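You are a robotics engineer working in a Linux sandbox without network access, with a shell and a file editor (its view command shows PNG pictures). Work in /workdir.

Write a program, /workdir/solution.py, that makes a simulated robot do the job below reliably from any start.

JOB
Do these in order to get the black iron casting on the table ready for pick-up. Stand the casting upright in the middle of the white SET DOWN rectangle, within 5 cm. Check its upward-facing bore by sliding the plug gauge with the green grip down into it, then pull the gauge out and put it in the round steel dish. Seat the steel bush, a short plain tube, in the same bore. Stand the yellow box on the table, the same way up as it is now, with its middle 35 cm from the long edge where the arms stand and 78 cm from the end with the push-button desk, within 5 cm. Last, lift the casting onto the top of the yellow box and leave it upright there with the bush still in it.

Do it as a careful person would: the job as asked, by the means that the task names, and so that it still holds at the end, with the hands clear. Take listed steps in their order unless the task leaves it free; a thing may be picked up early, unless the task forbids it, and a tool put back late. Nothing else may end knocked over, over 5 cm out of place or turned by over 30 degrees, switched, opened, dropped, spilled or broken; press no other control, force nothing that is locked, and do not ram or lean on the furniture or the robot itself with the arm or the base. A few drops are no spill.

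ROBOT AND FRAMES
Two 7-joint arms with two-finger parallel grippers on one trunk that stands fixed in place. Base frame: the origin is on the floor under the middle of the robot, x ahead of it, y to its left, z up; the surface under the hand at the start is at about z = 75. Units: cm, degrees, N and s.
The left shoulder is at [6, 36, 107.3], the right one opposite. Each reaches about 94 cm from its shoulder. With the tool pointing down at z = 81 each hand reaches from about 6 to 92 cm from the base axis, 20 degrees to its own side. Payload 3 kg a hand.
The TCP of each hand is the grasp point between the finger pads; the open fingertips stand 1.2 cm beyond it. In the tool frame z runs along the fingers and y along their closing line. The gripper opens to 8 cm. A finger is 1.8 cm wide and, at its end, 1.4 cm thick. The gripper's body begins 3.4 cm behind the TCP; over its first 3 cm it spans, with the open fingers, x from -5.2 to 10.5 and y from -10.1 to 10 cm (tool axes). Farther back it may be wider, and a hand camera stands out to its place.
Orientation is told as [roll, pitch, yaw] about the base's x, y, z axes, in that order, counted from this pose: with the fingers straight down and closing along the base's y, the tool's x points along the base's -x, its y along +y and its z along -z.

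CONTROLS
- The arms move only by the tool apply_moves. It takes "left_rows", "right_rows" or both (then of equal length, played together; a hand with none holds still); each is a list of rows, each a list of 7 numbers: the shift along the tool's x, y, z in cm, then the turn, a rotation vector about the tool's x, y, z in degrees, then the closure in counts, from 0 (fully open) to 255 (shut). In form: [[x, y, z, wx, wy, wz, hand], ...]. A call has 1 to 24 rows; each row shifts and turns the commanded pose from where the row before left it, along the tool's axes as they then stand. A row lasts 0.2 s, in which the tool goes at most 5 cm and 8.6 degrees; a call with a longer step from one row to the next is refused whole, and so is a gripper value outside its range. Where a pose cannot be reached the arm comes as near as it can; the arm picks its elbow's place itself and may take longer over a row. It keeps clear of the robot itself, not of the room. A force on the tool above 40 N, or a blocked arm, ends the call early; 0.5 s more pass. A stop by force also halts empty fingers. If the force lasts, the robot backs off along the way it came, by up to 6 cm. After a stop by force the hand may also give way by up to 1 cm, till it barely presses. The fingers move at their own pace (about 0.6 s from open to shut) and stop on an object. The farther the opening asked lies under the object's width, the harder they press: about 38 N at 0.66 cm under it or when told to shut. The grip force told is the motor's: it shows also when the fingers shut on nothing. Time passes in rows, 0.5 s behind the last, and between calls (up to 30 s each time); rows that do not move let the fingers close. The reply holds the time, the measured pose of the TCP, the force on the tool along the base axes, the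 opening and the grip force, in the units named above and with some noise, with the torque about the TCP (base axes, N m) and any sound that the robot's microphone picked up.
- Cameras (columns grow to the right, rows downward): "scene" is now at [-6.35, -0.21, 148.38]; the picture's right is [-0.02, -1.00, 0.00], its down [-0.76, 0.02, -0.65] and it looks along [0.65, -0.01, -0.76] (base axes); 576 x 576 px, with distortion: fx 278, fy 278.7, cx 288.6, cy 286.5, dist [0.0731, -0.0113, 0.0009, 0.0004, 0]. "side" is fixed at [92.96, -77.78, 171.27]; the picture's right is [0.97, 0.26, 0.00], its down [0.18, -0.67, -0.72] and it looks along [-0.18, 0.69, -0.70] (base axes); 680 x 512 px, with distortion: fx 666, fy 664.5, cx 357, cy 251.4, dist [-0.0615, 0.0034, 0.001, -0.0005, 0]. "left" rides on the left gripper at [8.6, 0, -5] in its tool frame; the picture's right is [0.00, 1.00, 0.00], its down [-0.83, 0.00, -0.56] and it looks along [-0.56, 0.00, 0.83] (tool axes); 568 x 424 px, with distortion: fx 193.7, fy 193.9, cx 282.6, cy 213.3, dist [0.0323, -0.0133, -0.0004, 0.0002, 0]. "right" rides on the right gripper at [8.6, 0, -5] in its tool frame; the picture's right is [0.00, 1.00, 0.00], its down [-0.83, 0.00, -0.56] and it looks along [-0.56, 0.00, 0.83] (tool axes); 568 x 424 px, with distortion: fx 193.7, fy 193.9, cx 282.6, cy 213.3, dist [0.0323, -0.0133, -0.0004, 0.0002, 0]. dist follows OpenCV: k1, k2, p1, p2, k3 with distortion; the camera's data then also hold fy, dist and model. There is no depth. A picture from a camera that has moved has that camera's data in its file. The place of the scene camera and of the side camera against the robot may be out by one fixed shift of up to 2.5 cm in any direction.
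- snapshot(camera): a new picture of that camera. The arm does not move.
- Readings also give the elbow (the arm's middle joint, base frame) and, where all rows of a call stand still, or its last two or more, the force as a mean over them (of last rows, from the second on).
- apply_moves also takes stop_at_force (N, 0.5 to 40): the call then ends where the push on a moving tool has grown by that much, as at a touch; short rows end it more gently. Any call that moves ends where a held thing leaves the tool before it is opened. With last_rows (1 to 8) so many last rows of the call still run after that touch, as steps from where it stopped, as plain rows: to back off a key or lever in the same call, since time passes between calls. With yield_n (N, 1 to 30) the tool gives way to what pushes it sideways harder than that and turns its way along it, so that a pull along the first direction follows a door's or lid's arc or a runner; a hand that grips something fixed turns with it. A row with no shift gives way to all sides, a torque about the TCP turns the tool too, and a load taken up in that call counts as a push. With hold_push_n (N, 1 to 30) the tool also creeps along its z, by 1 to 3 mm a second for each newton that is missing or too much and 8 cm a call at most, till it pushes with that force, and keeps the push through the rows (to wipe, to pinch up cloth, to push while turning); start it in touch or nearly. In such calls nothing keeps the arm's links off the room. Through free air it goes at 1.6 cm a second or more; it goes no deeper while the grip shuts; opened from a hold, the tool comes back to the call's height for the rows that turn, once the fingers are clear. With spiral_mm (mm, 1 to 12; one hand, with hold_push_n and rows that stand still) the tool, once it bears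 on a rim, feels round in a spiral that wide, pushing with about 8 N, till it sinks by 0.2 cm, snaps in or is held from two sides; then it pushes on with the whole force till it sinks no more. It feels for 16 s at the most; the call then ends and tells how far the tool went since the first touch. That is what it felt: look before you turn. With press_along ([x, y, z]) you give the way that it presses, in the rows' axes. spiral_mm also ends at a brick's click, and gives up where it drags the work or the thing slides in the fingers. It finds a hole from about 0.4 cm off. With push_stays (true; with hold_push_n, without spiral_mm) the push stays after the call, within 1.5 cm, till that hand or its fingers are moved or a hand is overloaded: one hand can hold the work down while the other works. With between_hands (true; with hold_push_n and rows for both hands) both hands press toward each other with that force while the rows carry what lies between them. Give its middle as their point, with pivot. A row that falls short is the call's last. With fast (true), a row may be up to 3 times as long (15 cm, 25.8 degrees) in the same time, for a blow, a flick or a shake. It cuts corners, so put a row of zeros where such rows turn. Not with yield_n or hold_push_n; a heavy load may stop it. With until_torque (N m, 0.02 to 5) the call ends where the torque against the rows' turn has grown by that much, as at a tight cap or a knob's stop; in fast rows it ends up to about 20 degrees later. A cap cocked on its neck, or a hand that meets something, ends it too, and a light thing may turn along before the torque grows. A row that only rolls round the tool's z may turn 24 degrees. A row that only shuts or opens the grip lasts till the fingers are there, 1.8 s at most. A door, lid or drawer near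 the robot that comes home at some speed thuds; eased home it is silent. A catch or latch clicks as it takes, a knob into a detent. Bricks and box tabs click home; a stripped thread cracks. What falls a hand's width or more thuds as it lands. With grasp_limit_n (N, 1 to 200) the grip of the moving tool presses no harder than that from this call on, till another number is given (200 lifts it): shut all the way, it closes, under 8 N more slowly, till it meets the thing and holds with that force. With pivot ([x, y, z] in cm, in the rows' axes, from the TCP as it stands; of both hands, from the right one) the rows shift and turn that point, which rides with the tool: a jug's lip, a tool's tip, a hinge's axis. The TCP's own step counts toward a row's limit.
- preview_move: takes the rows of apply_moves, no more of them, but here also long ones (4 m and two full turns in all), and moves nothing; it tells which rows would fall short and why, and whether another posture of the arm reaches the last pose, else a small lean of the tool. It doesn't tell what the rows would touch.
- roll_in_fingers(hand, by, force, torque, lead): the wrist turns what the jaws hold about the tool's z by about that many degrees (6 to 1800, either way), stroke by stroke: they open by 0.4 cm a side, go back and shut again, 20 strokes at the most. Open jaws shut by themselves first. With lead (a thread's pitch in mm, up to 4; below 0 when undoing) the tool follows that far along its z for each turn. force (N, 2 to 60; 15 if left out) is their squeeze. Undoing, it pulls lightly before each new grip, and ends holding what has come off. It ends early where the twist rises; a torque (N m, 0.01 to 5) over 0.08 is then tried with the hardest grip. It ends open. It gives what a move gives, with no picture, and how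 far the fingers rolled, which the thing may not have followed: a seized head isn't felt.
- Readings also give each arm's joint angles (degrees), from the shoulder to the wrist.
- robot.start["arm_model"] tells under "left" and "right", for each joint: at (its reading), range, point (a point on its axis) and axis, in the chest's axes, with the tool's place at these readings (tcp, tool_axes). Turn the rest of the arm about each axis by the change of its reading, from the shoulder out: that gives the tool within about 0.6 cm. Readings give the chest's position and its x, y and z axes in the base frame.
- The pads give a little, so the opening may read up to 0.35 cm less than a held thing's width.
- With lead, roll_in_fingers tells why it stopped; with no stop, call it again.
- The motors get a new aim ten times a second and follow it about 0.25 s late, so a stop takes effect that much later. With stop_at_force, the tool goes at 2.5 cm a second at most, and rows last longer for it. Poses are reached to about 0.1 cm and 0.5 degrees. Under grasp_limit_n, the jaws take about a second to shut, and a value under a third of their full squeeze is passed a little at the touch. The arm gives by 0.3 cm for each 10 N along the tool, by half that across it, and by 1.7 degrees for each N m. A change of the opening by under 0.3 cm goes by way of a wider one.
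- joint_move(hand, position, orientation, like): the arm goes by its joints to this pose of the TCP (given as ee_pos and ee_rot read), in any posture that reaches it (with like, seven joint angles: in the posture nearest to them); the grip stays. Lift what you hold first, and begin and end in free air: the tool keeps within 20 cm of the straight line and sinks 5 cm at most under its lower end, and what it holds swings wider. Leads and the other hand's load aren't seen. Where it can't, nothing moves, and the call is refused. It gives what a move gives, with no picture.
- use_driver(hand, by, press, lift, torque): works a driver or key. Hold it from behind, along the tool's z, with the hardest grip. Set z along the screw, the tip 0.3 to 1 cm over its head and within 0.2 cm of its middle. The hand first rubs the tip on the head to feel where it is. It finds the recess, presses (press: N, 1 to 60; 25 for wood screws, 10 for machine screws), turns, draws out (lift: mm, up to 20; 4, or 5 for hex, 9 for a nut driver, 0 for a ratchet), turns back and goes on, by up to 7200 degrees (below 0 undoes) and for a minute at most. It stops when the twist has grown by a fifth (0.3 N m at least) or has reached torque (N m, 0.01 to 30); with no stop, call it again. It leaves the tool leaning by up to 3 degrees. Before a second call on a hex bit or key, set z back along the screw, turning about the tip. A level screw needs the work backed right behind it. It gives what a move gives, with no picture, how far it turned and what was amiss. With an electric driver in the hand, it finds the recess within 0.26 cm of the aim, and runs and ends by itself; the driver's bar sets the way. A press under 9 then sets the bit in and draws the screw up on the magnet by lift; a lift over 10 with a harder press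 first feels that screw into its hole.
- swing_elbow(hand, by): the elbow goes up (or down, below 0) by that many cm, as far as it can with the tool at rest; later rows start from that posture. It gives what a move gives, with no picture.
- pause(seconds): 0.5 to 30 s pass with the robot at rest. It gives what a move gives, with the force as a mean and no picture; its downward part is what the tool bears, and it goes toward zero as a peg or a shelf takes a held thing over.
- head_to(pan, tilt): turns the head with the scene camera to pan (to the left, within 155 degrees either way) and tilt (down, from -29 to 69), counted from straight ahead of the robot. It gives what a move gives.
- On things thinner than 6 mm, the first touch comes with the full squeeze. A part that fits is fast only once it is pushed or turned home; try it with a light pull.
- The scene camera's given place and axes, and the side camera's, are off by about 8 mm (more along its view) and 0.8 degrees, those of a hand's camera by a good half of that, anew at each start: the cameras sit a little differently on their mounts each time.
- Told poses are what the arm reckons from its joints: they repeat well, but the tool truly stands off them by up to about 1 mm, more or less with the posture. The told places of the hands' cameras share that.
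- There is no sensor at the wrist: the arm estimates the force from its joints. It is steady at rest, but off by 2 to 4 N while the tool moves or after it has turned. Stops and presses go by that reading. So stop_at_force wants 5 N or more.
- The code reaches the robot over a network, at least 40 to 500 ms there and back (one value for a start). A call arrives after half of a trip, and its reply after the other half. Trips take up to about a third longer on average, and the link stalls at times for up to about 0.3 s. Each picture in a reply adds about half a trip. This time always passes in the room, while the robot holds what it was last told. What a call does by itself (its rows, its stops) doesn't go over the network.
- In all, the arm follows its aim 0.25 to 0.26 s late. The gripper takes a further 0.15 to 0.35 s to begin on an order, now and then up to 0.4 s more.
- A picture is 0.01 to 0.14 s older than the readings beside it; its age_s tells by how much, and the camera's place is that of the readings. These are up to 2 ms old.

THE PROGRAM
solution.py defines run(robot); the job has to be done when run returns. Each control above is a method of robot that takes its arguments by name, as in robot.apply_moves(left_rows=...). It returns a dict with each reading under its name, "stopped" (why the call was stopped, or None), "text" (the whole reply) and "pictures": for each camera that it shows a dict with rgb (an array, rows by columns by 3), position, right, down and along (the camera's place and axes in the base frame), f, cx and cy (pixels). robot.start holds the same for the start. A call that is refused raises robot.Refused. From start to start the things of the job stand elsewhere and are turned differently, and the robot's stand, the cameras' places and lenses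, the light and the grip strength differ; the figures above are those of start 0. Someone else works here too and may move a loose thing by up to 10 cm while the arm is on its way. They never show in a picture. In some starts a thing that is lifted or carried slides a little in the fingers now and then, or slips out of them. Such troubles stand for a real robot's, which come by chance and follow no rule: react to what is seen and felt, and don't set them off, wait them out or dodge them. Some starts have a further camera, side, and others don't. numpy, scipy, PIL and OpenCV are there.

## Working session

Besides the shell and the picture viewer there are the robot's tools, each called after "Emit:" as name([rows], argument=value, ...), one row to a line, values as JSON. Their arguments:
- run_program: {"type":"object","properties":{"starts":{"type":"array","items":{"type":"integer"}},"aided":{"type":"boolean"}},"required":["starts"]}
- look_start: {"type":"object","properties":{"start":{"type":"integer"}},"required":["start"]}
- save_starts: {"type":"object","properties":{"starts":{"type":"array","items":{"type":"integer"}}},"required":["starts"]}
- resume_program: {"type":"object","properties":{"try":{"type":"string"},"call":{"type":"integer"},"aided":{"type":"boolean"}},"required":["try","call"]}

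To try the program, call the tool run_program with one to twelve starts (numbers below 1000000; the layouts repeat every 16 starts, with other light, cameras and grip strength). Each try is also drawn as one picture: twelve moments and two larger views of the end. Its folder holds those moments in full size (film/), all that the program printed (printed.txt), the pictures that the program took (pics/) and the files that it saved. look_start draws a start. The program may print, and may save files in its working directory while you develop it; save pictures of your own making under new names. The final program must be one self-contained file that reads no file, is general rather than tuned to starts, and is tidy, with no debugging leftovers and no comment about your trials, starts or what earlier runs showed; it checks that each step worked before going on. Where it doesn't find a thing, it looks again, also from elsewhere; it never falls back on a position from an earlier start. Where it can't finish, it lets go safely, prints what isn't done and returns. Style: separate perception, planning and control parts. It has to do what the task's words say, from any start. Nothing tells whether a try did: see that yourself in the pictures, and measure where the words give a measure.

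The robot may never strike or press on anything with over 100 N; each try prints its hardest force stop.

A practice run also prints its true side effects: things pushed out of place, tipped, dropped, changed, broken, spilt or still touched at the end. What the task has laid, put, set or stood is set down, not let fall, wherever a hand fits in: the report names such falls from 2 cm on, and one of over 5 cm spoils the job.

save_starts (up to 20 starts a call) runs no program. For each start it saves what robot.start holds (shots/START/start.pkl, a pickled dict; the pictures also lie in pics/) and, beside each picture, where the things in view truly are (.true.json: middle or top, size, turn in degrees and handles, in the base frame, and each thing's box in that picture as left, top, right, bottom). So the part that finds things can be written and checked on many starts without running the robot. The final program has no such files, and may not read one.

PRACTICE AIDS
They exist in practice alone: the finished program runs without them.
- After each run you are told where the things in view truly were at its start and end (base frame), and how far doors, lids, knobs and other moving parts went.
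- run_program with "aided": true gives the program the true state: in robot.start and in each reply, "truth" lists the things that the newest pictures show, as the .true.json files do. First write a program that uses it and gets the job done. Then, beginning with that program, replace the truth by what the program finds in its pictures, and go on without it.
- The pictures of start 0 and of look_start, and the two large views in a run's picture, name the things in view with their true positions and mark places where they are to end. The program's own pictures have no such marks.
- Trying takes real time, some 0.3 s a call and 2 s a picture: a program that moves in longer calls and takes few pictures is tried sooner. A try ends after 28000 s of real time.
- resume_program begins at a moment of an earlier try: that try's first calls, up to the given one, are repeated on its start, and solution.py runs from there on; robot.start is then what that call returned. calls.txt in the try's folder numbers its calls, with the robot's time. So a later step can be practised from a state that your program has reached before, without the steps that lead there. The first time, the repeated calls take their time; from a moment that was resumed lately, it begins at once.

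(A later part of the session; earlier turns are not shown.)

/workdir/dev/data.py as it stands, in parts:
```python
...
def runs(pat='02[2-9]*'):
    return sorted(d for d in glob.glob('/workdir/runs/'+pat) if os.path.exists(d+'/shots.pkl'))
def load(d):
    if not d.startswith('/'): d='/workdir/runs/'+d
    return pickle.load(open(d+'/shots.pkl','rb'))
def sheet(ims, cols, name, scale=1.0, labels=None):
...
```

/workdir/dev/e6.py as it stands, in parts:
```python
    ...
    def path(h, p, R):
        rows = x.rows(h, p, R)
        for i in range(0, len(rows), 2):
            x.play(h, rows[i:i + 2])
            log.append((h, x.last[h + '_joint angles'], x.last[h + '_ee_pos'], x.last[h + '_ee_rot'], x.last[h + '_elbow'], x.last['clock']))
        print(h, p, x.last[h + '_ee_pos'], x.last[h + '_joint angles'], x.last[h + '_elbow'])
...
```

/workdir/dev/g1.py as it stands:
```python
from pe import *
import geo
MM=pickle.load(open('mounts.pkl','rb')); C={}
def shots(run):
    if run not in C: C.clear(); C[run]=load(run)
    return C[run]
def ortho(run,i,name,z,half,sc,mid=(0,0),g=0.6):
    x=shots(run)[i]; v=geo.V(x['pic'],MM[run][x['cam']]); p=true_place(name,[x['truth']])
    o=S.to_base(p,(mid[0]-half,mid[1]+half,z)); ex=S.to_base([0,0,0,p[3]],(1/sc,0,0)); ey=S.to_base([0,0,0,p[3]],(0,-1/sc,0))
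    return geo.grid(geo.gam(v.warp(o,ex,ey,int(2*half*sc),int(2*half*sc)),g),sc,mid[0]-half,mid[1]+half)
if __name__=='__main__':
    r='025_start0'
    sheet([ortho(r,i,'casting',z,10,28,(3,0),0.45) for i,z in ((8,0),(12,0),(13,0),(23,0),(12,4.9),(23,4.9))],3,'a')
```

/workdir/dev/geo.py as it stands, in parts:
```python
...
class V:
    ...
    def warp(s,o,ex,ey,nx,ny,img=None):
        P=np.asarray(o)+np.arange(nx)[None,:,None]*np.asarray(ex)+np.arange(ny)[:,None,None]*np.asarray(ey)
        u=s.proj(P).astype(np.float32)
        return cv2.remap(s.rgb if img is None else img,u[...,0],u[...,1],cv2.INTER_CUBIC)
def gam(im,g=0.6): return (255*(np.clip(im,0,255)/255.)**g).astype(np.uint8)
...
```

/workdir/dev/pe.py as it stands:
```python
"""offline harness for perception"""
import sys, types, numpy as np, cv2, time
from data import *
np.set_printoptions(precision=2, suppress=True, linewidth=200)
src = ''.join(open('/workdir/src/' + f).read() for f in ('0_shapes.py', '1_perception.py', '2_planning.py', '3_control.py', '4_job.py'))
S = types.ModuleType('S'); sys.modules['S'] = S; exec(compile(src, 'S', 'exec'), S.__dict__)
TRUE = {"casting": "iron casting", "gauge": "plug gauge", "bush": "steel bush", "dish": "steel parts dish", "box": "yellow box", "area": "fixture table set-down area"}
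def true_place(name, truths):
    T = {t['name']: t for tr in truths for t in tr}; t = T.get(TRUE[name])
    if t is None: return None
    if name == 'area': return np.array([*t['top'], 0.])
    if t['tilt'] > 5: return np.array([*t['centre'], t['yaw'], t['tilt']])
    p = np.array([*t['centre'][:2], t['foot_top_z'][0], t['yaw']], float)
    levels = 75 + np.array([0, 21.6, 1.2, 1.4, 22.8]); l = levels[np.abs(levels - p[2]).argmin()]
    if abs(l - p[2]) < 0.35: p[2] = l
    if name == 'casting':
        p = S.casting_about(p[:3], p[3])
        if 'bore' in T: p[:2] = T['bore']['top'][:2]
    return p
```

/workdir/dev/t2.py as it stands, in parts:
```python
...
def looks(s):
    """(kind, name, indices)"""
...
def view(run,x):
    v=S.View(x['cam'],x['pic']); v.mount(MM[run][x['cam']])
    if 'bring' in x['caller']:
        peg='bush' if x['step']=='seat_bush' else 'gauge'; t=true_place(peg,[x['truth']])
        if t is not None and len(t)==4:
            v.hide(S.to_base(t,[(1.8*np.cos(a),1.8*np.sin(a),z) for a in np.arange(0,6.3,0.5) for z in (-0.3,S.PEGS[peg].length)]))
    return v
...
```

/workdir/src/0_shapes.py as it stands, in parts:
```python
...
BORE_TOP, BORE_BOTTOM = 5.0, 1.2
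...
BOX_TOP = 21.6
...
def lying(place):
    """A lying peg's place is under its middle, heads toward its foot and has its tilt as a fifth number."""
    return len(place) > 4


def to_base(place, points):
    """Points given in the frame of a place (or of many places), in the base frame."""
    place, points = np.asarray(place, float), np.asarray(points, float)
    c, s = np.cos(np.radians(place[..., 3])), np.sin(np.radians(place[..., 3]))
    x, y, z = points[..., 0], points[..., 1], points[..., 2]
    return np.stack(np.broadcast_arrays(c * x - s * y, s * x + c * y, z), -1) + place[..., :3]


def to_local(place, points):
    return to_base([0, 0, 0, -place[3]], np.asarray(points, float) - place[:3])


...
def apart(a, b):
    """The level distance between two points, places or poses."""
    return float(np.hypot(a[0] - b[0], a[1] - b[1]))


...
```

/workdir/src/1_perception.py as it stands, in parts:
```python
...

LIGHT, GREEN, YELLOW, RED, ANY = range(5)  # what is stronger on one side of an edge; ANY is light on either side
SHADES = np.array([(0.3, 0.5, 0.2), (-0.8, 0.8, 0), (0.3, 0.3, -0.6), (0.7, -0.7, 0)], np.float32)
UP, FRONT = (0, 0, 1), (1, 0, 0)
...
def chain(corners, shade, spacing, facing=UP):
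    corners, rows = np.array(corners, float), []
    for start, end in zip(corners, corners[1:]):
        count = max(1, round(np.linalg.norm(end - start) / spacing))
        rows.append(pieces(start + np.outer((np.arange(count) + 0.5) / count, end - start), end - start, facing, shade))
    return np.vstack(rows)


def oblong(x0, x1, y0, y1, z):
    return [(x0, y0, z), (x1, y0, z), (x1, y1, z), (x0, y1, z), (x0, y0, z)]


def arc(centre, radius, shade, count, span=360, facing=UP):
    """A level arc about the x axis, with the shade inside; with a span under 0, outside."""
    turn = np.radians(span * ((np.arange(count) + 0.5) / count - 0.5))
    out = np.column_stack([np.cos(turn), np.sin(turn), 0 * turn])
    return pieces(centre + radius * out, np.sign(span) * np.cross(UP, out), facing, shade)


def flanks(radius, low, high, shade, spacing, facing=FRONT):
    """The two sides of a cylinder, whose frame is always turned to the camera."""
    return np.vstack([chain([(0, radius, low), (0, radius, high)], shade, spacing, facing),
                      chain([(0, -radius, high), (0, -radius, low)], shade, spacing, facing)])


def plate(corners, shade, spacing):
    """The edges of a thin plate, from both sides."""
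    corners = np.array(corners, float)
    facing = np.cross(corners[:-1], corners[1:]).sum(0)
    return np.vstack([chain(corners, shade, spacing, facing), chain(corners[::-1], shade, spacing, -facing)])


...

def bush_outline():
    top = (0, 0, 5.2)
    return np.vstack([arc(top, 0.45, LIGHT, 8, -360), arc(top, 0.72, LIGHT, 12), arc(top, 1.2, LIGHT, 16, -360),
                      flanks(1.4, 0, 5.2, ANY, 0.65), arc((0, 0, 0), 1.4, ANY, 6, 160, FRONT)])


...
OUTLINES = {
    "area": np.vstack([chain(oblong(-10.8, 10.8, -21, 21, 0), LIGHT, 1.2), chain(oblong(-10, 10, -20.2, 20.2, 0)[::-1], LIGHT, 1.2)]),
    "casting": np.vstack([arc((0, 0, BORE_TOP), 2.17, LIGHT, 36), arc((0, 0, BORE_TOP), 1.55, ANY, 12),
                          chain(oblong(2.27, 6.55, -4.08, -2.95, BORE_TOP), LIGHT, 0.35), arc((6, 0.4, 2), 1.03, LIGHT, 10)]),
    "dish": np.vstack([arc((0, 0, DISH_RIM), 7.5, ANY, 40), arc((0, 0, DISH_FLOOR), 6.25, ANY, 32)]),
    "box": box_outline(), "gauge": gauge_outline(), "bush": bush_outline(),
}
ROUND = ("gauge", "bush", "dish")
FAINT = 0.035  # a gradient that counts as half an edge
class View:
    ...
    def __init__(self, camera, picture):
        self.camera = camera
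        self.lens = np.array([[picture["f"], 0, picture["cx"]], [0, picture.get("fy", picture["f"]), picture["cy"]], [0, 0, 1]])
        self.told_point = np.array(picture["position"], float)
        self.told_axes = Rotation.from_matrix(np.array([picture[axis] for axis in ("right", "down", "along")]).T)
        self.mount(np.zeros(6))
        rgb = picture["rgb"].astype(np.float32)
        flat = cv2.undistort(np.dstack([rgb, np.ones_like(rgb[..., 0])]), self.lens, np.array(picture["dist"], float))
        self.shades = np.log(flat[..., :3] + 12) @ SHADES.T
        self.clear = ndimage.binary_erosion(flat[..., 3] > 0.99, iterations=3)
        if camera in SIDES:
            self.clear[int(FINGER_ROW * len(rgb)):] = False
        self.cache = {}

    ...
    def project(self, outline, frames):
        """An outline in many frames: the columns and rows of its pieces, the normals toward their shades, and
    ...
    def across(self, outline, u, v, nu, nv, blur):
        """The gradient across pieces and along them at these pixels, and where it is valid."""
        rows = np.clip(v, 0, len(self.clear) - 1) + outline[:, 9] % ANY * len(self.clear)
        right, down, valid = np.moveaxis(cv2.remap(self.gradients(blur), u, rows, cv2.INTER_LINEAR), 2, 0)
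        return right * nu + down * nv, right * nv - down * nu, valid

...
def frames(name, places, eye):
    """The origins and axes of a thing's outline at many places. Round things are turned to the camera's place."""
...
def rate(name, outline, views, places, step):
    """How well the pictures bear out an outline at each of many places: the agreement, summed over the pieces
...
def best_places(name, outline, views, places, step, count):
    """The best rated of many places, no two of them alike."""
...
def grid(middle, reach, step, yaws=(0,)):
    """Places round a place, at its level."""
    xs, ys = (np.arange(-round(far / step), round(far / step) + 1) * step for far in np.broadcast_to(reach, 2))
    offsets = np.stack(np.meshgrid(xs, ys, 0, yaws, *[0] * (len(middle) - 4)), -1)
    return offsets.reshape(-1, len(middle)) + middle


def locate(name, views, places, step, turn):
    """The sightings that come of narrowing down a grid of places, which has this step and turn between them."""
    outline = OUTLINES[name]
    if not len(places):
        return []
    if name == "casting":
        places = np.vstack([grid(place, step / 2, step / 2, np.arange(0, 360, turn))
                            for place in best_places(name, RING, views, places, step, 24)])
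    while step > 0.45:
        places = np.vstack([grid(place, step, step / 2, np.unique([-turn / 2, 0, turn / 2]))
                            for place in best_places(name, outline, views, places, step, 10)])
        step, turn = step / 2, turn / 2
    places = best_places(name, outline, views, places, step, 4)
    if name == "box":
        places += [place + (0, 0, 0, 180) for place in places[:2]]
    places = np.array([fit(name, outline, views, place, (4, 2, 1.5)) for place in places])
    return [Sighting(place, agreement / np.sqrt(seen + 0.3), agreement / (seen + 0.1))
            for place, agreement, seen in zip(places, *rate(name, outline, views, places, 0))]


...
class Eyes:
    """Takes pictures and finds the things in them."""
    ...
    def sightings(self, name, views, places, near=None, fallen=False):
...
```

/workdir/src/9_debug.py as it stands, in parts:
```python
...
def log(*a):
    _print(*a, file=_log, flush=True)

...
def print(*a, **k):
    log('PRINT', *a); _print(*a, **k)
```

```bash
cd /workdir/dev && cat > draw.py <<'E'
from t2 import *
def flat(x):
    p=x['pic']; K=np.array([[p['f'],0,p['cx']],[0,p['fy'],p['cy']],[0,0,1]])
    return cv2.undistort(p['rgb'],K,np.array(p['dist'],float))
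def overlay(x,v,name,place,sc=2,half=None,outline=None,g=0.8):
    im=cv2.resize((255*(flat(x)/255.)**g).astype(np.uint8),None,fx=sc,fy=sc,interpolation=cv2.INTER_CUBIC); o=S.OUTLINES[name] if outline is None else outline
    *px,size=v.project(o,S.frames(name,place[None],v.point)); ac,al,valid=v.across(o,*px,1.0)
    m=(np.where(o[:,9]!=S.ANY,ac*abs(ac),ac*ac-al*al)/(ac*ac+al*al+S.FAINT**2))[0]
    for u,w,k,sz,ok in zip(px[0][0],px[1][0],m,size[0],valid[0]):
        if sz>0 and abs(u)<2000 and abs(w)<2000: cv2.circle(im,(int((u+.5)*sc),int((w+.5)*sc)),1 if half and half<70 else 2,(0,255,0) if k>0.4 else (255,0,0) if k<-0.2 else (0,160,255) if ok>0.5 else (90,90,90),-1)
    if half:
        c=(int(np.median(px[0])*sc),int(np.median(px[1])*sc)); im=cv2.getRectSubPix(im,(2*half*sc,2*half*sc),c)
    return im
def show(items,name='a',cols=3,sc=1,half=None):
    ims=[]; C={}
    for run,i,n,*p in items:
        if run not in C: C={run:load(run)}
        x=C[run][i]; v=view(run,x); t=p[0] if p else true_place(n,[y['truth'] for y in C[run][max(0,i-3):i+1]])
        ims.append(overlay(x,v,n,t,sc,half))
    sheet(ims,cols,name,labels=[f'{r[0]} {r[1]}' for r in items])
E
python - <<'E'
from draw import *
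show([('025_start12',27,'box'),('025_start12',28,'box'),('025_start12',29,'box'),('025_start2',27,'box'),('025_start8',27,'box'),('025_start1',10,'box'),('025_start6',14,'gauge'),('025_start2',22,'casting'),('025_start15',22,'casting')])
E
```

```text
(no output)
```

View /workdir/v/a.png

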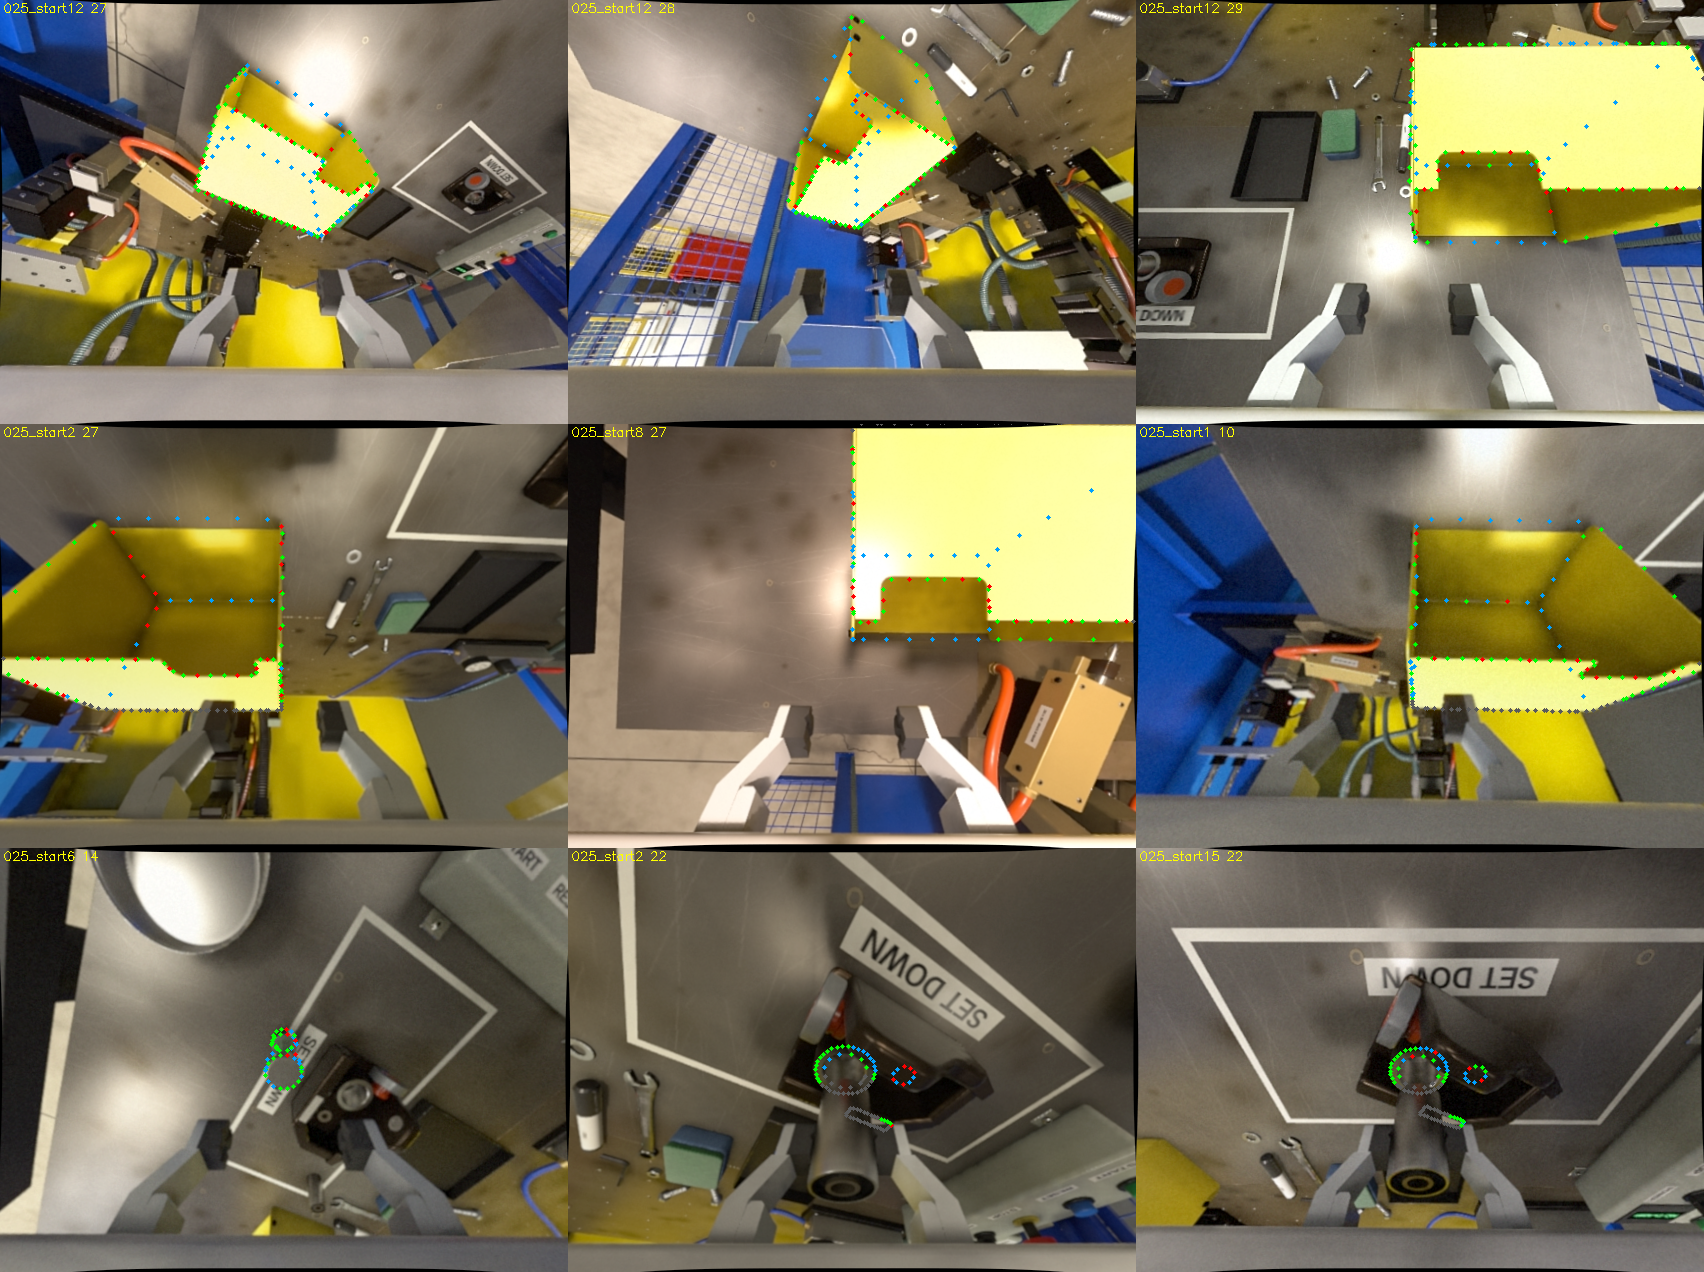

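```bash
cd /workdir/dev && python - <<'E'
from draw import *
s=load('025_start6'); print(s[14]['pose'],s[15]['pose'])
ims=[]
for i in (14,15,18,19):
    x=s[i]; v=view('025_start6',x); t=true_place('gauge',[x['truth']])
    ims+=[overlay(x,v,'gauge',t,4,50),overlay(x,v,'gauge',t,4,50,outline=S.OUTLINES['gauge'][:1])]
sheet(ims,4,'a')
import g1
r='025_start0'
def side(run,i,y,sc=28):
    x=g1.shots(run)[i]; v=g1.geo.V(x['pic'],MM[run][x['cam']]); p=true_place('casting',[x['truth']])
    o=S.to_base(p,(-6,y,12)); ex=S.to_base([0,0,0,p[3]],(1/sc,0,0))
    print(i,S.to_local(p,v.p))
    return g1.geo.grid(g1.geo.gam(v.warp(o,ex,(0,0,-1/sc),19*sc,14*sc),0.45),sc,-6,12)
sheet([side(r,13,3.7),side(r,24,5.3),side(r,24,3.7),side(r,14,-4.4),side(r,3,5.3),side(r,16,3.7)],3,'b')
E
```

```text
[ 50.4   16.    93.56 -60.   -12.  ] [ 50.4   16.    88.26 -60.   -12.  ]
13 [-0.1  -9.15 27.29]
24 [-4.02  7.46 27.76]
24 [-4.02  7.46 27.76]
14 [-10.84 -16.58  23.53]
3 [14.66 18.92 36.19]
16 [-2.44 -8.6  22.07]
```

View /workdir/v/a.png

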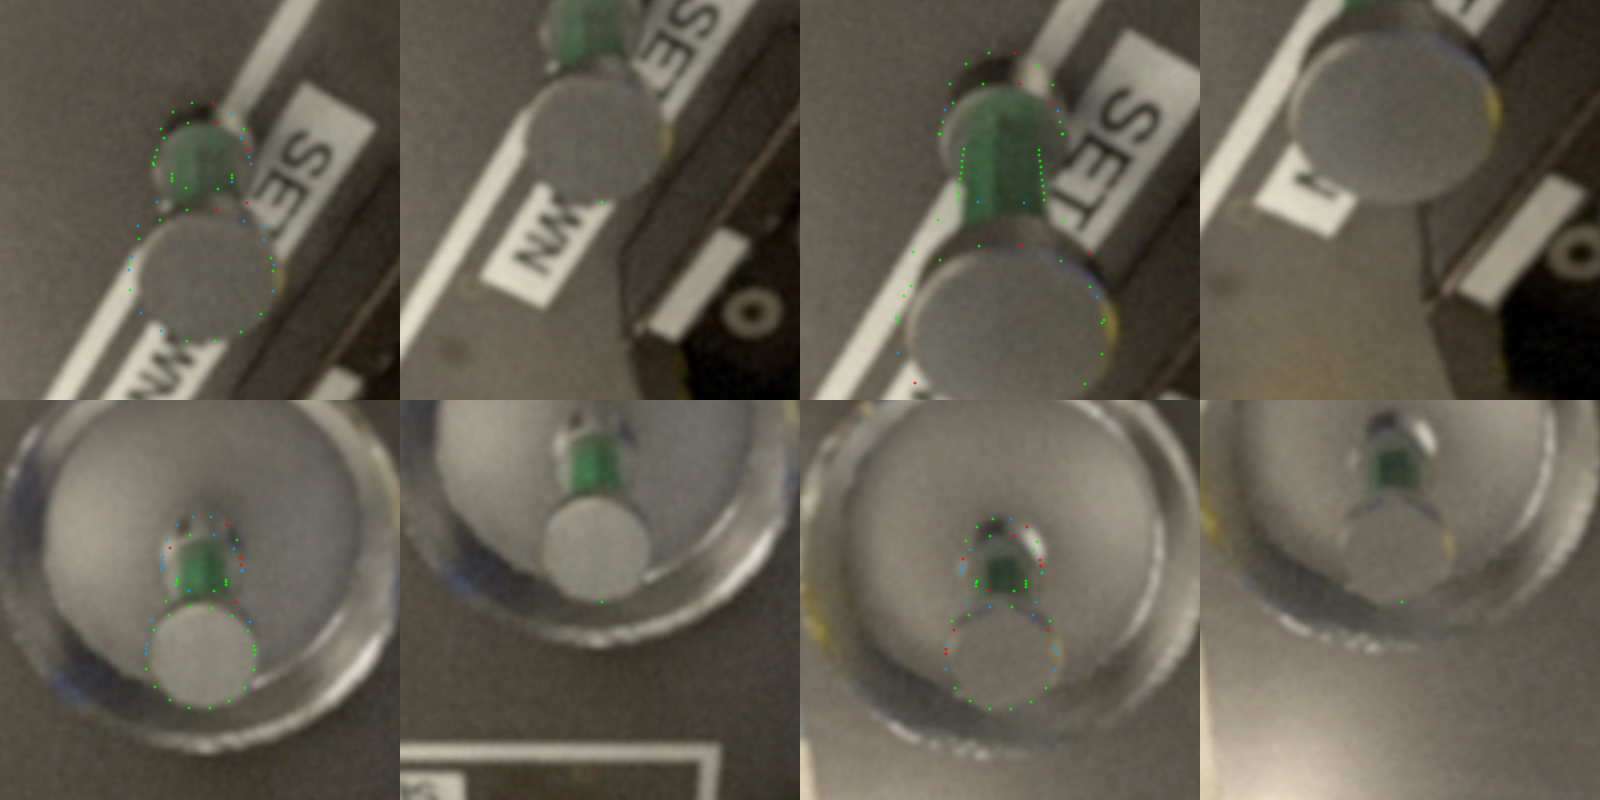

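View /workdir/v/b.png

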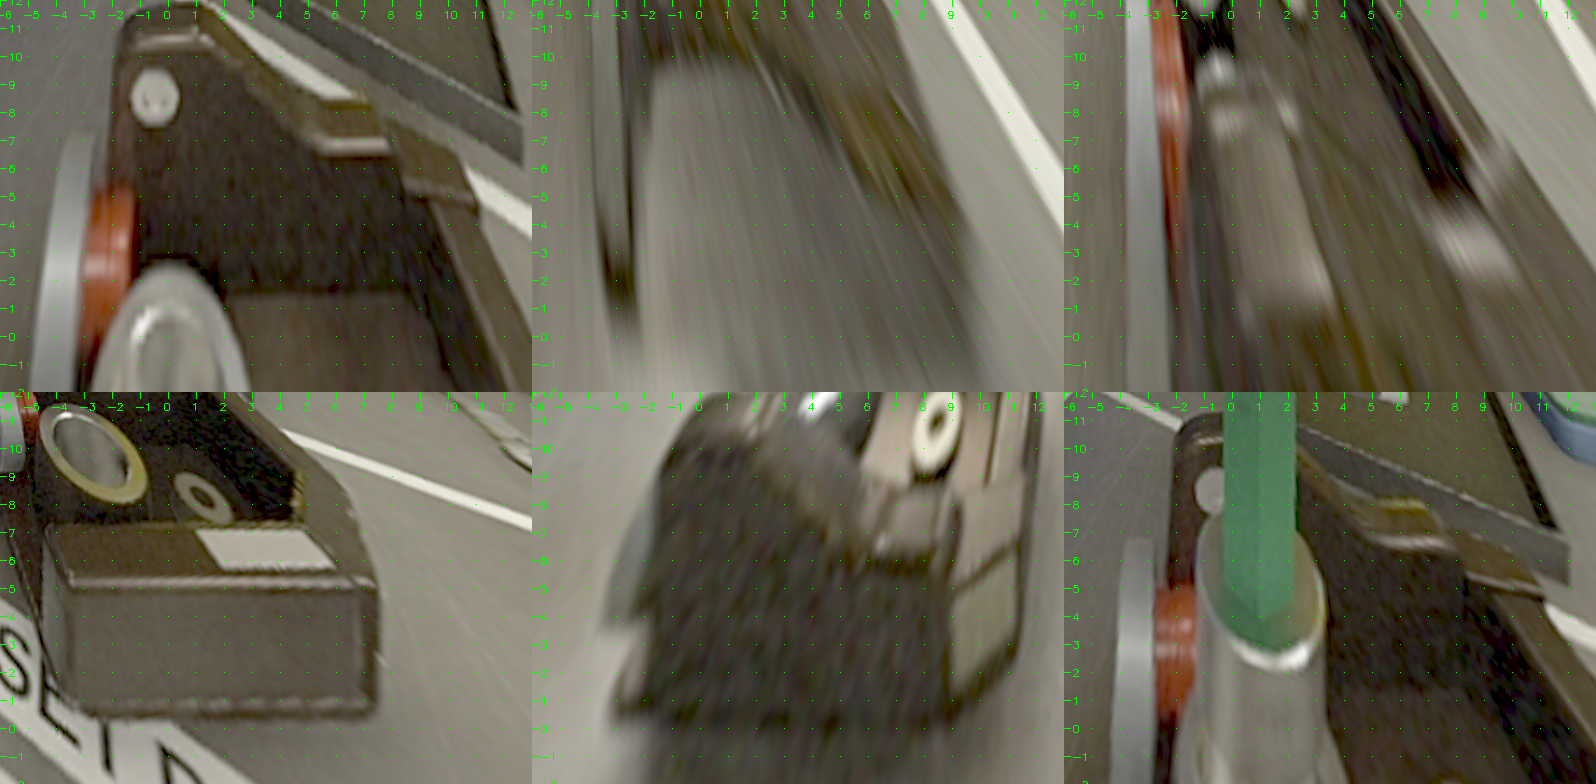

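```bash
cd /workdir && python - <<'E'
p='src/1_perception.py'; s=open(p).read()
s=s.replace("LIGHT, GREEN, YELLOW, RED, ANY = range(5)","LIGHT, GREEN, YELLOW, ANY = range(4)").replace(", (0.7, -0.7, 0)], np.float32)","], np.float32)")
old=s[s.index('def plate('):s.index('def bush_outline')]
new='''def wall_edges(corners, shade, spacing, side):
    """Edges that show from their left (side 1) or from their right (side -1) alone."""
    rows = chain(corners, shade, spacing)
    rows[:, 6:9] = side * np.cross(UP, rows[:, 3:6])
    return rows


def box_outline():
    top = [(x, y, BOX_TOP) for x, y in ((-6.5, -12.4), (7.7, -12.4), (7.7, 12.4), (-6.5, 12.4), (-6.5, 10.3),
                                        (-3.5, 10.3), (-3.5, 2.9), (-6.5, 2.9), (-6.5, -12.4))]
    rows = [chain(top, LIGHT, 1.2), wall_edges(oblong(-6.5, 7.7, -12.4, 12.4, 0), YELLOW, 1.8, -1)]
    corners = np.array(oblong(-7.7, 7.7, -12.4, 12.4, 0))
    for start, end in zip(corners, corners[1:]):
        outward, rise = np.cross(end - start, UP), np.array([0, 0, BOX_TOP - 1])
        rows += [chain([start + rise, start], YELLOW, 3, outward), chain([end, end + rise], YELLOW, 3, outward)]
    return np.vstack(rows)


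def casting_outline():
    """The bright ring round the bore, the white pad, the washer, and the dark body against what lies behind it."""
    base = [(-3.7, -4.3, 0), (-3.7, 5.3, 0), (10.7, 5.3, 0), (10.7, -1.2, 0), (7.4, -4.3, 0), (-3.7, -4.3, 0)]
    crest = [(-1.0, 5.2, 9.9), (1.6, 5.2, 9.8), (5.2, 5.2, 6.2), (8.2, 5.2, 6.1), (8.6, 5.2, 4.5), (10.7, 5.2, 4.4),
             (10.7, -1.2, 4.2), (7.4, -4.3, 4.9)]
    return np.vstack([arc((0, 0, BORE_TOP), 2.17, LIGHT, 36), arc((0, 0, BORE_TOP), 1.55, ANY, 12),
                      chain(oblong(2.27, 6.55, -4.08, -2.95, BORE_TOP), LIGHT, 0.35), arc((6, 0.4, 2), 1.03, LIGHT, 10),
                      wall_edges(base, LIGHT, 1.3, 1), wall_edges(crest, LIGHT, 1.0, -1),
                      wall_edges([(2.2, -4.3, 4.9), (-3.4, -4.3, 4.9)], LIGHT, 1.0, -1)])


def gauge_outline():
    """The steel head and plug, and the green grip as far as the head does not hide it."""
    rows = [arc((0, 0, 10.4), 1.55, ANY, 16), flanks(1.55, 9.0, 10.4, ANY, 0.7), arc((0, 0, 9.0), 1.55, ANY, 4, 160, FRONT),
            flanks(1.5, 0, 2.6, ANY, 1.3), arc((0, 0, 2.6), 1.5, ANY, 4, 200, FRONT), arc((0, 0, 0), 1.5, ANY, 4, 160, FRONT),
            arc((0, 0, 9.0), 1.55, GREEN, 6, -50, FRONT), arc((0, 0, 2.6), 0.95, GREEN, 6, 140, (6, 0, -0.6))]
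    return np.vstack(rows + [flanks(0.88, z, z + 0.9, GREEN, 0.2, (8.6 - z, 0, -1.25)) for z in np.arange(2.6, 7.5, 0.9)])


'''
s=s.replace(old,new)
old=s[s.index('    "casting": np.vstack([arc'):s.index('    "dish": np.vstack')]
s=s.replace(old,'    "casting": casting_outline(),\n')
s=s.replace("self.shades = np.log(flat[..., :3] + 12) @ SHADES.T","self.shades = np.minimum(np.log(flat[..., :3] + 12) @ SHADES.T, np.float32((9, 0.4, 0.7)))")
open(p,'w').write(s)
E
cd dev; export OMP_NUM_THREADS=1 OPENBLAS_NUM_THREADS=1; time PAT='025*' LIM=42 NAMES='box casting gauge' python t4.py
```

```text
WRONG ('bring', 'casting', '025_start15', 22) [0.   0.   0.19 0.26] [ 0.19 -0.03  0.   52.13]
WRONG ('bring', 'casting', '025_start2', 22) [0.   0.   0.19 0.31] [  8.8    0.58   0.   172.95]
('bring', 'casting') 15 ok 13 true ev [0.23 0.34 0.42] q [0.36 0.49 0.57] false ev [0.23 0.26 0.28] q [0.35 0.4  0.41] 0.1s
('glance', 'box') 8 ok 8 true ev [0.26 0.29 0.4 ] q [0.59 0.59 0.66] false ev [0.29 0.32 0.33] q [0.44 0.53 0.56] 0.1s
('look', 'box') 17 ok 17 true ev [0.63 0.65 0.71] q [0.71 0.73 0.77] false ev [0.52 0.6  0.62] q [0.58 0.62 0.63] 0.2s
('look', 'casting') 8 ok 8 true ev [0.83 0.84 0.91] q [0.68 0.69 0.74] false ev [0.48 0.51 0.52] q [0.39 0.42 0.42] 0.2s
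('look', 'gauge') 8 ok 8 true ev [0.32 0.38 0.44] q [0.33 0.39 0.45] false ev [0.12 0.17 0.18] q [0.12 0.15 0.16] 0.1s
('reach', 'gauge') 18 ok 18 true ev [0.2  0.28 0.44] q [0.28 0.36 0.51] false ev [0.11 0.19 0.21] q [0.13 0.2  0.22] 0.1s
('survey', 'box') 17 ok 17 true ev [0.16 0.23 0.38] q [0.38 0.44 0.53] false ev [0.36 0.61 0.64] q [0.47 0.53 0.56] 1.7s
('survey', 'casting') 12 ok 12 true ev [1.32 1.32 1.66] q [0.69 0.73 0.79] false ev [0.8  0.89 0.96] q [0.39 0.47 0.48] 1.3s
('survey', 'gauge') 17 ok 17 true ev [0.96 1.02 1.18] q [0.51 0.55 0.59] false ev [0.28 0.28 0.28] q [0.35 0.4  0.41] 0.8s
('walls', 'casting') 56 ok 56 true ev [0.33 0.43 0.5 ] q [0.42 0.51 0.6 ] false ev [0.29 0.35 0.38] q [0.35 0.42 0.52] 0.1s
real	0m38.592s
user	1m11.000s
sys	0m3.561s
```

```bash
cd /workdir/dev && cat > t5.py <<'E'
from draw import *
ims=[]
for run in ('022_start10','022_start12','025_start10'):
    s=load(run); E=S.Eyes(None); known={}; n=0
    for nm in ('area','box','casting','dish'): known[nm]=true_place(nm,[x['truth'] for x in s[:8]])
    for kind,name,ids in looks(s):
        tr=[s[i]['truth'] for i in ids]
        for nm in ('box','casting','dish'):
            t=true_place(nm,tr)
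            if t is not None: known[nm]=t[:4]
        t=true_place(name,tr)
        if t is None or len(t)==4 or name not in S.PEGS: continue
        n+=1
        if n>3: break
        vs=[view(run,s[i]) for i in ids]; near=None if kind=='survey' else t; t0=time.time()
        a=E.sightings(name,vs,known,near); b=E.sightings(name,vs,known,near,True)
        bad=[x for x in b if S.apart(x.place,t)>3]
        print(run,kind,ids[0],t,'standing %.2f %.2f'%(a[0].evidence,a[0].quality),a[0].place,'lying %.2f %.2f'%(b[0].evidence,b[0].quality),b[0].place,bad and '%.2f'%bad[0].evidence,'%.1fs'%(time.time()-t0))
        for i,v in list(zip(ids,vs))[::3][:2]: ims.append(overlay(s[i],v,name,b[0].place,4,35))
sheet(ims,6,'a')
E
python t5.py
```

```text
022_start10 survey 41 [65.7  0.6 76.4 72.  90. ] standing 0.29 0.52 [ 38.9 -57.8  75.    0. ] lying 0.76 0.34 [ 65.74   0.82  75.   166.04  90.  ] 0.61 3.1s
022_start10 survey 49 [65.7  0.6 76.4 72.  90. ] standing 0.30 0.53 [ 38.86 -57.78  75.     0.  ] lying 0.78 0.35 [ 65.6    0.56  75.   159.96  90.  ] 0.67 3.2s
022_start10 survey 57 [65.7  0.6 76.4 72.  90. ] standing 0.30 0.13 [40.29 26.59 76.4   0.  ] lying 0.77 0.34 [ 65.6    0.55  75.   160.12  90.  ] 0.70 2.7s
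022_start12 survey 36 [ 67.    6.1  76.4 123.   90. ] standing 0.31 0.12 [70.77 23.35 78.2  88.  ] lying 0.78 0.38 [66.89  6.12 75.   33.14 90.  ] 0.64 2.8s
022_start12 survey 44 [ 67.    6.1  76.4 123.   90. ] standing 0.33 0.13 [70.81 23.34 78.2  88.  ] lying 0.76 0.37 [66.88  6.11 75.   33.41 90.  ] 0.65 2.9s
022_start12 survey 52 [ 67.    6.1  76.4 123.   90. ] standing 0.30 0.12 [70.82 23.32 78.2  88.  ] lying 0.75 0.36 [66.88  6.11 75.   33.49 90.  ] 0.67 3.3s
025_start10 survey 27 [57.4  9.4 76.4 39.  90. ] standing 0.32 0.14 [40.3  26.54 76.4   0.  ] lying 0.67 0.28 [ 57.48   9.56  75.   133.47  90.  ] 0.64 3.3s
025_start10 reach 35 [57.4  9.4 76.4 39.  90. ] standing 0.18 0.19 [62.49 14.26 75.    0.  ] lying 0.31 0.32 [52.96 21.02 75.   98.5  90.  ] 0.31 0.1s
025_start10 reach 36 [57.4  9.4 76.4 39.  90. ] standing 0.21 0.42 [62.4  14.21 75.    0.  ] lying 0.30 0.52 [ 56.93   8.87  75.   125.71  90.  ] 0.27 0.1s
```

View /workdir/v/a.png

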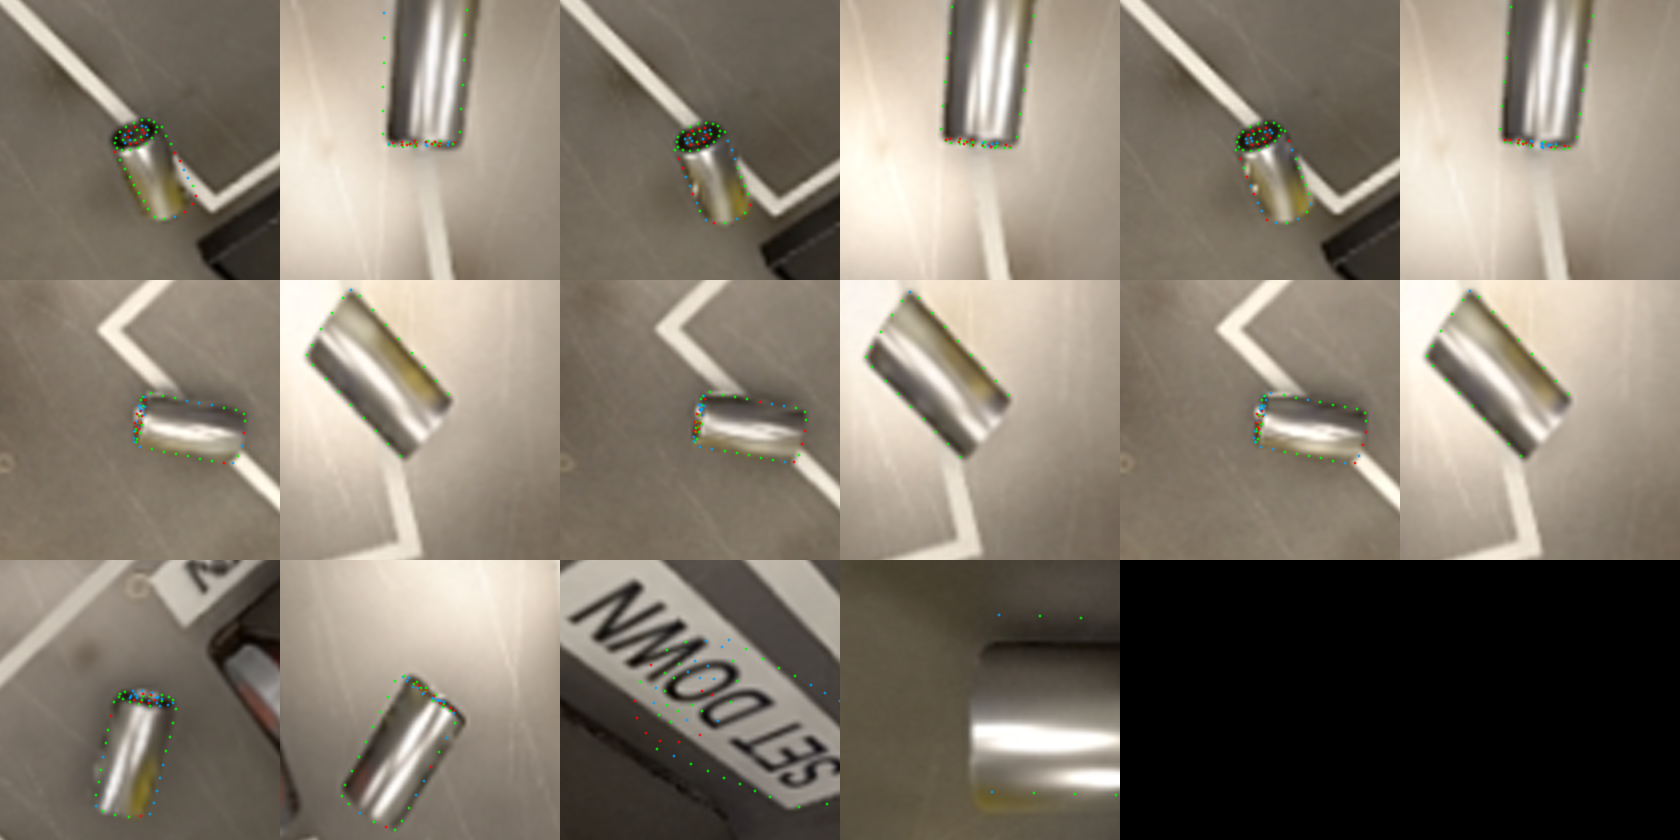

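```bash
cd /workdir && python - <<'E'
p='src/1_perception.py'; s=open(p).read()
s=s.replace('''RING = ''','''def lying_bush_outline():
    return np.vstack([flanks(1.4, 0, 5.2, ANY, 0.45), arc((0, 0, 0), 1.4, ANY, 10, 160, FRONT),
                      arc((0, 0, 5.2), 1.4, ANY, 10, 160, FRONT), arc((0, 0, 5.2), 1.25, LIGHT, 12, -360, (-0.4, 0, 1))])


RING = ''')
s=s.replace('''"bush": bush_outline(),
''','''"bush": bush_outline(),
    "lying gauge": gauge_outline(), "lying bush": lying_bush_outline(),
''')
s=s.replace('''    outline = OUTLINES[name]
    if not len(places):
        return []
''','''    if not len(places):
        return []
    outline = OUTLINES["lying " + name if lying(places[0]) else name]
''')
open(p,'w').write(s)
E
cd dev; sed -i "s/bad and '%.2f'%bad\[0\].evidence/bad and ('%.2f %.2f'%(bad[0].evidence,bad[0].quality),bad[0].place-(*known['area'],0)), 'then',[round(float(a[0]\/(n[0]+0.1)),2) for a,n in [S.rate(name,S.OUTLINES['lying bush'],first,x.place[None],0) for x in b[:5]]]/; s/    for kind,name,ids in looks(s):/    first=[view(run,x) for x in s[:8]]\n    for kind,name,ids in looks(s):/; s/name,b\[0\].place,4,35))/name,b[0].place,4,35,S.OUTLINES['lying bush']))/" t5.py; python t5.py
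```

```text
022_start10 survey 41 [65.7  0.6 76.4 72.  90. ] standing 0.29 0.52 [ 38.9 -57.8  75.    0. ] lying 1.09 0.50 [ 65.69   0.81  75.   167.72  90.  ] ('0.92 0.40', array([-7.94,  3.18,  0.  , 89.74, 90.  ])) then [0.05, 0.37, 0.41, 0.38, 0.23] 3.9s
022_start10 survey 49 [65.7  0.6 76.4 72.  90. ] standing 0.30 0.53 [ 38.86 -57.78  75.     0.  ] lying 1.09 0.50 [ 65.66   0.75  75.   166.46  90.  ] ('0.92 0.40', array([-7.96,  3.14,  0.  , 89.83, 90.  ])) then [0.05, 0.37, 0.39, 0.37, 0.22] 3.6s
022_start10 survey 57 [65.7  0.6 76.4 72.  90. ] standing 0.30 0.13 [40.29 26.59 76.4   0.  ] lying 1.11 0.50 [ 65.57   0.56  75.   160.89  90.  ] ('0.92 0.40', array([-7.95,  3.2 ,  0.  , 90.05, 90.  ])) then [0.04, 0.37, 0.41, 0.38, 0.26] 3.3s
022_start12 survey 36 [ 67.    6.1  76.4 123.   90. ] standing 0.31 0.12 [70.77 23.35 78.2  88.  ] lying 1.15 0.56 [66.89  6.13 75.   33.02 90.  ] ('0.98 0.43', array([-8.01,  3.94,  0.  , 90.33, 90.  ])) then [0.03, 0.41, 0.4, 0.39, 0.25] 3.3s
022_start12 survey 44 [ 67.    6.1  76.4 123.   90. ] standing 0.33 0.13 [70.81 23.34 78.2  88.  ] lying 1.14 0.56 [66.9   6.12 75.   33.6  90.  ] ('0.96 0.42', array([-8.  ,  3.97,  0.  , 90.35, 90.  ])) then [0.03, 0.41, 0.41, 0.39, 0.25] 3.5s
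022_start12 survey 52 [ 67.    6.1  76.4 123.   90. ] standing 0.30 0.12 [70.82 23.32 78.2  88.  ] lying 1.12 0.55 [66.9   6.12 75.   33.65 90.  ] ('1.00 0.44', array([-8.03,  3.92,  0.  , 90.34, 90.  ])) then [0.03, 0.41, 0.39, 0.39, 0.28] 3.5s
025_start10 survey 27 [57.4  9.4 76.4 39.  90. ] standing 0.32 0.14 [40.3  26.54 76.4   0.  ] lying 1.01 0.45 [ 57.49   9.57  75.   133.57  90.  ] ('0.90 0.39', array([-7.97,  3.11,  0.  , 89.97, 90.  ])) then [-0.0, 0.38, 0.39, 0.36, 0.23] 3.7s
025_start10 reach 35 [57.4  9.4 76.4 39.  90. ] standing 0.18 0.19 [62.49 14.26 75.    0.  ] lying 0.44 0.53 [ 57.03   8.94  75.   128.42  90.  ] ('0.36 0.42', array([ 5.73, -3.2 ,  0.  , 46.1 , 90.  ])) then [0.01, 0.08, 0.37, 0.04, 0.06] 0.2s
025_start10 reach 36 [57.4  9.4 76.4 39.  90. ] standing 0.21 0.42 [62.4  14.21 75.    0.  ] lying 0.49 0.51 [51.96 17.75 75.   88.41 90.  ] ('0.49 0.51', array([-9.04, -4.25,  0.  , 88.41, 90.  ])) then [0.11, 0.13, 0.02, 0.1, 0.04] 0.2s
```

```bash
cd /workdir/dev && cat > t6.py <<'E'
from draw import *
o=np.vstack([S.chain([(0,0,0),(0,-100,0)],S.ANY,2.5),S.chain([(0,0,0),(28,0,0)],S.ANY,0.7)])
for d in runs('02[3-9]*'):
    run=os.path.basename(d); s=load(d); vs=[view(run,x) for x in s[:8]]; a=true_place('area',[x['truth'] for x in s[:8]])
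    c=a+(-36,41,0,0); g=S.grid(c,8,0.25)
    b=S.best_places('table',o,vs,g,0.4,40); ag,n=S.rate('table',o,vs,np.array(b),0)
    ys=[]
    for p,x,y in zip(b,ag,n):
        if all(abs(p[1]-c[1]-q[0])>1 for q in ys): ys.append((float(round(p[1]-c[1],2)),float(round(x/y,2))))
    print(run,S.fit('table',o,vs,b[0],(3,2))-c,ys[:4])
sheet([overlay(s[i],vs[i],'table',c,1,None,o) for i in (2,3,4,5,6,7)],3,'a')
E
python t6.py
```

```text
023_start10 [ 0.2  -4.1   0.   -0.15] [(-4.25, 0.8), (0.5, 0.78), (6.0, 0.68), (2.75, 0.58)]
023_start12 [-0.13  0.37  0.    0.18] [(0.25, 0.77), (-4.25, 0.73), (5.75, 0.64), (2.5, 0.57)]
023_start14 [0.04 0.46 0.   0.05] [(0.5, 0.75), (-4.25, 0.72), (5.75, 0.66), (7.0, 0.62)]
023_start15 [ 0.31  0.42  0.   -0.32] [(0.25, 0.72), (-4.5, 0.71), (5.5, 0.65), (6.75, 0.58)]
024_start14 [ 0.07  0.58  0.   -0.01] [(0.5, 0.75), (-4.25, 0.7), (6.0, 0.66), (2.75, 0.58)]
025_start0 [ 0.15 -4.35  0.    0.1 ] [(-4.25, 0.74), (0.25, 0.72), (5.75, 0.66), (7.0, 0.61)]
025_start1 [0.11 0.38 0.   0.  ] [(0.25, 0.76), (-4.25, 0.74), (5.75, 0.64), (2.5, 0.58)]
025_start10 [ 0.24 -4.08  0.   -0.23] [(-4.0, 0.79), (0.5, 0.78), (6.0, 0.67), (2.75, 0.56)]
025_start12 [0.05 0.38 0.   0.  ] [(0.25, 0.77), (-4.25, 0.74), (5.75, 0.64), (2.5, 0.6)]
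025_start15 [ 0.32  0.48  0.   -0.36] [(0.25, 0.71), (-4.5, 0.69), (5.5, 0.65), (6.75, 0.61)]
025_start2 [ 0.32  0.35  0.   -0.24] [(0.25, 0.78), (-4.5, 0.73), (5.5, 0.68), (6.75, 0.66)]
025_start6 [-0.21 -4.62  0.    0.34] [(-4.5, 0.67), (0.25, 0.63), (5.5, 0.55), (2.25, 0.48)]
025_start8 [ 0.29 -4.11  0.   -0.43] [(-4.25, 0.76), (0.5, 0.75), (6.0, 0.6), (2.75, 0.54)]
```

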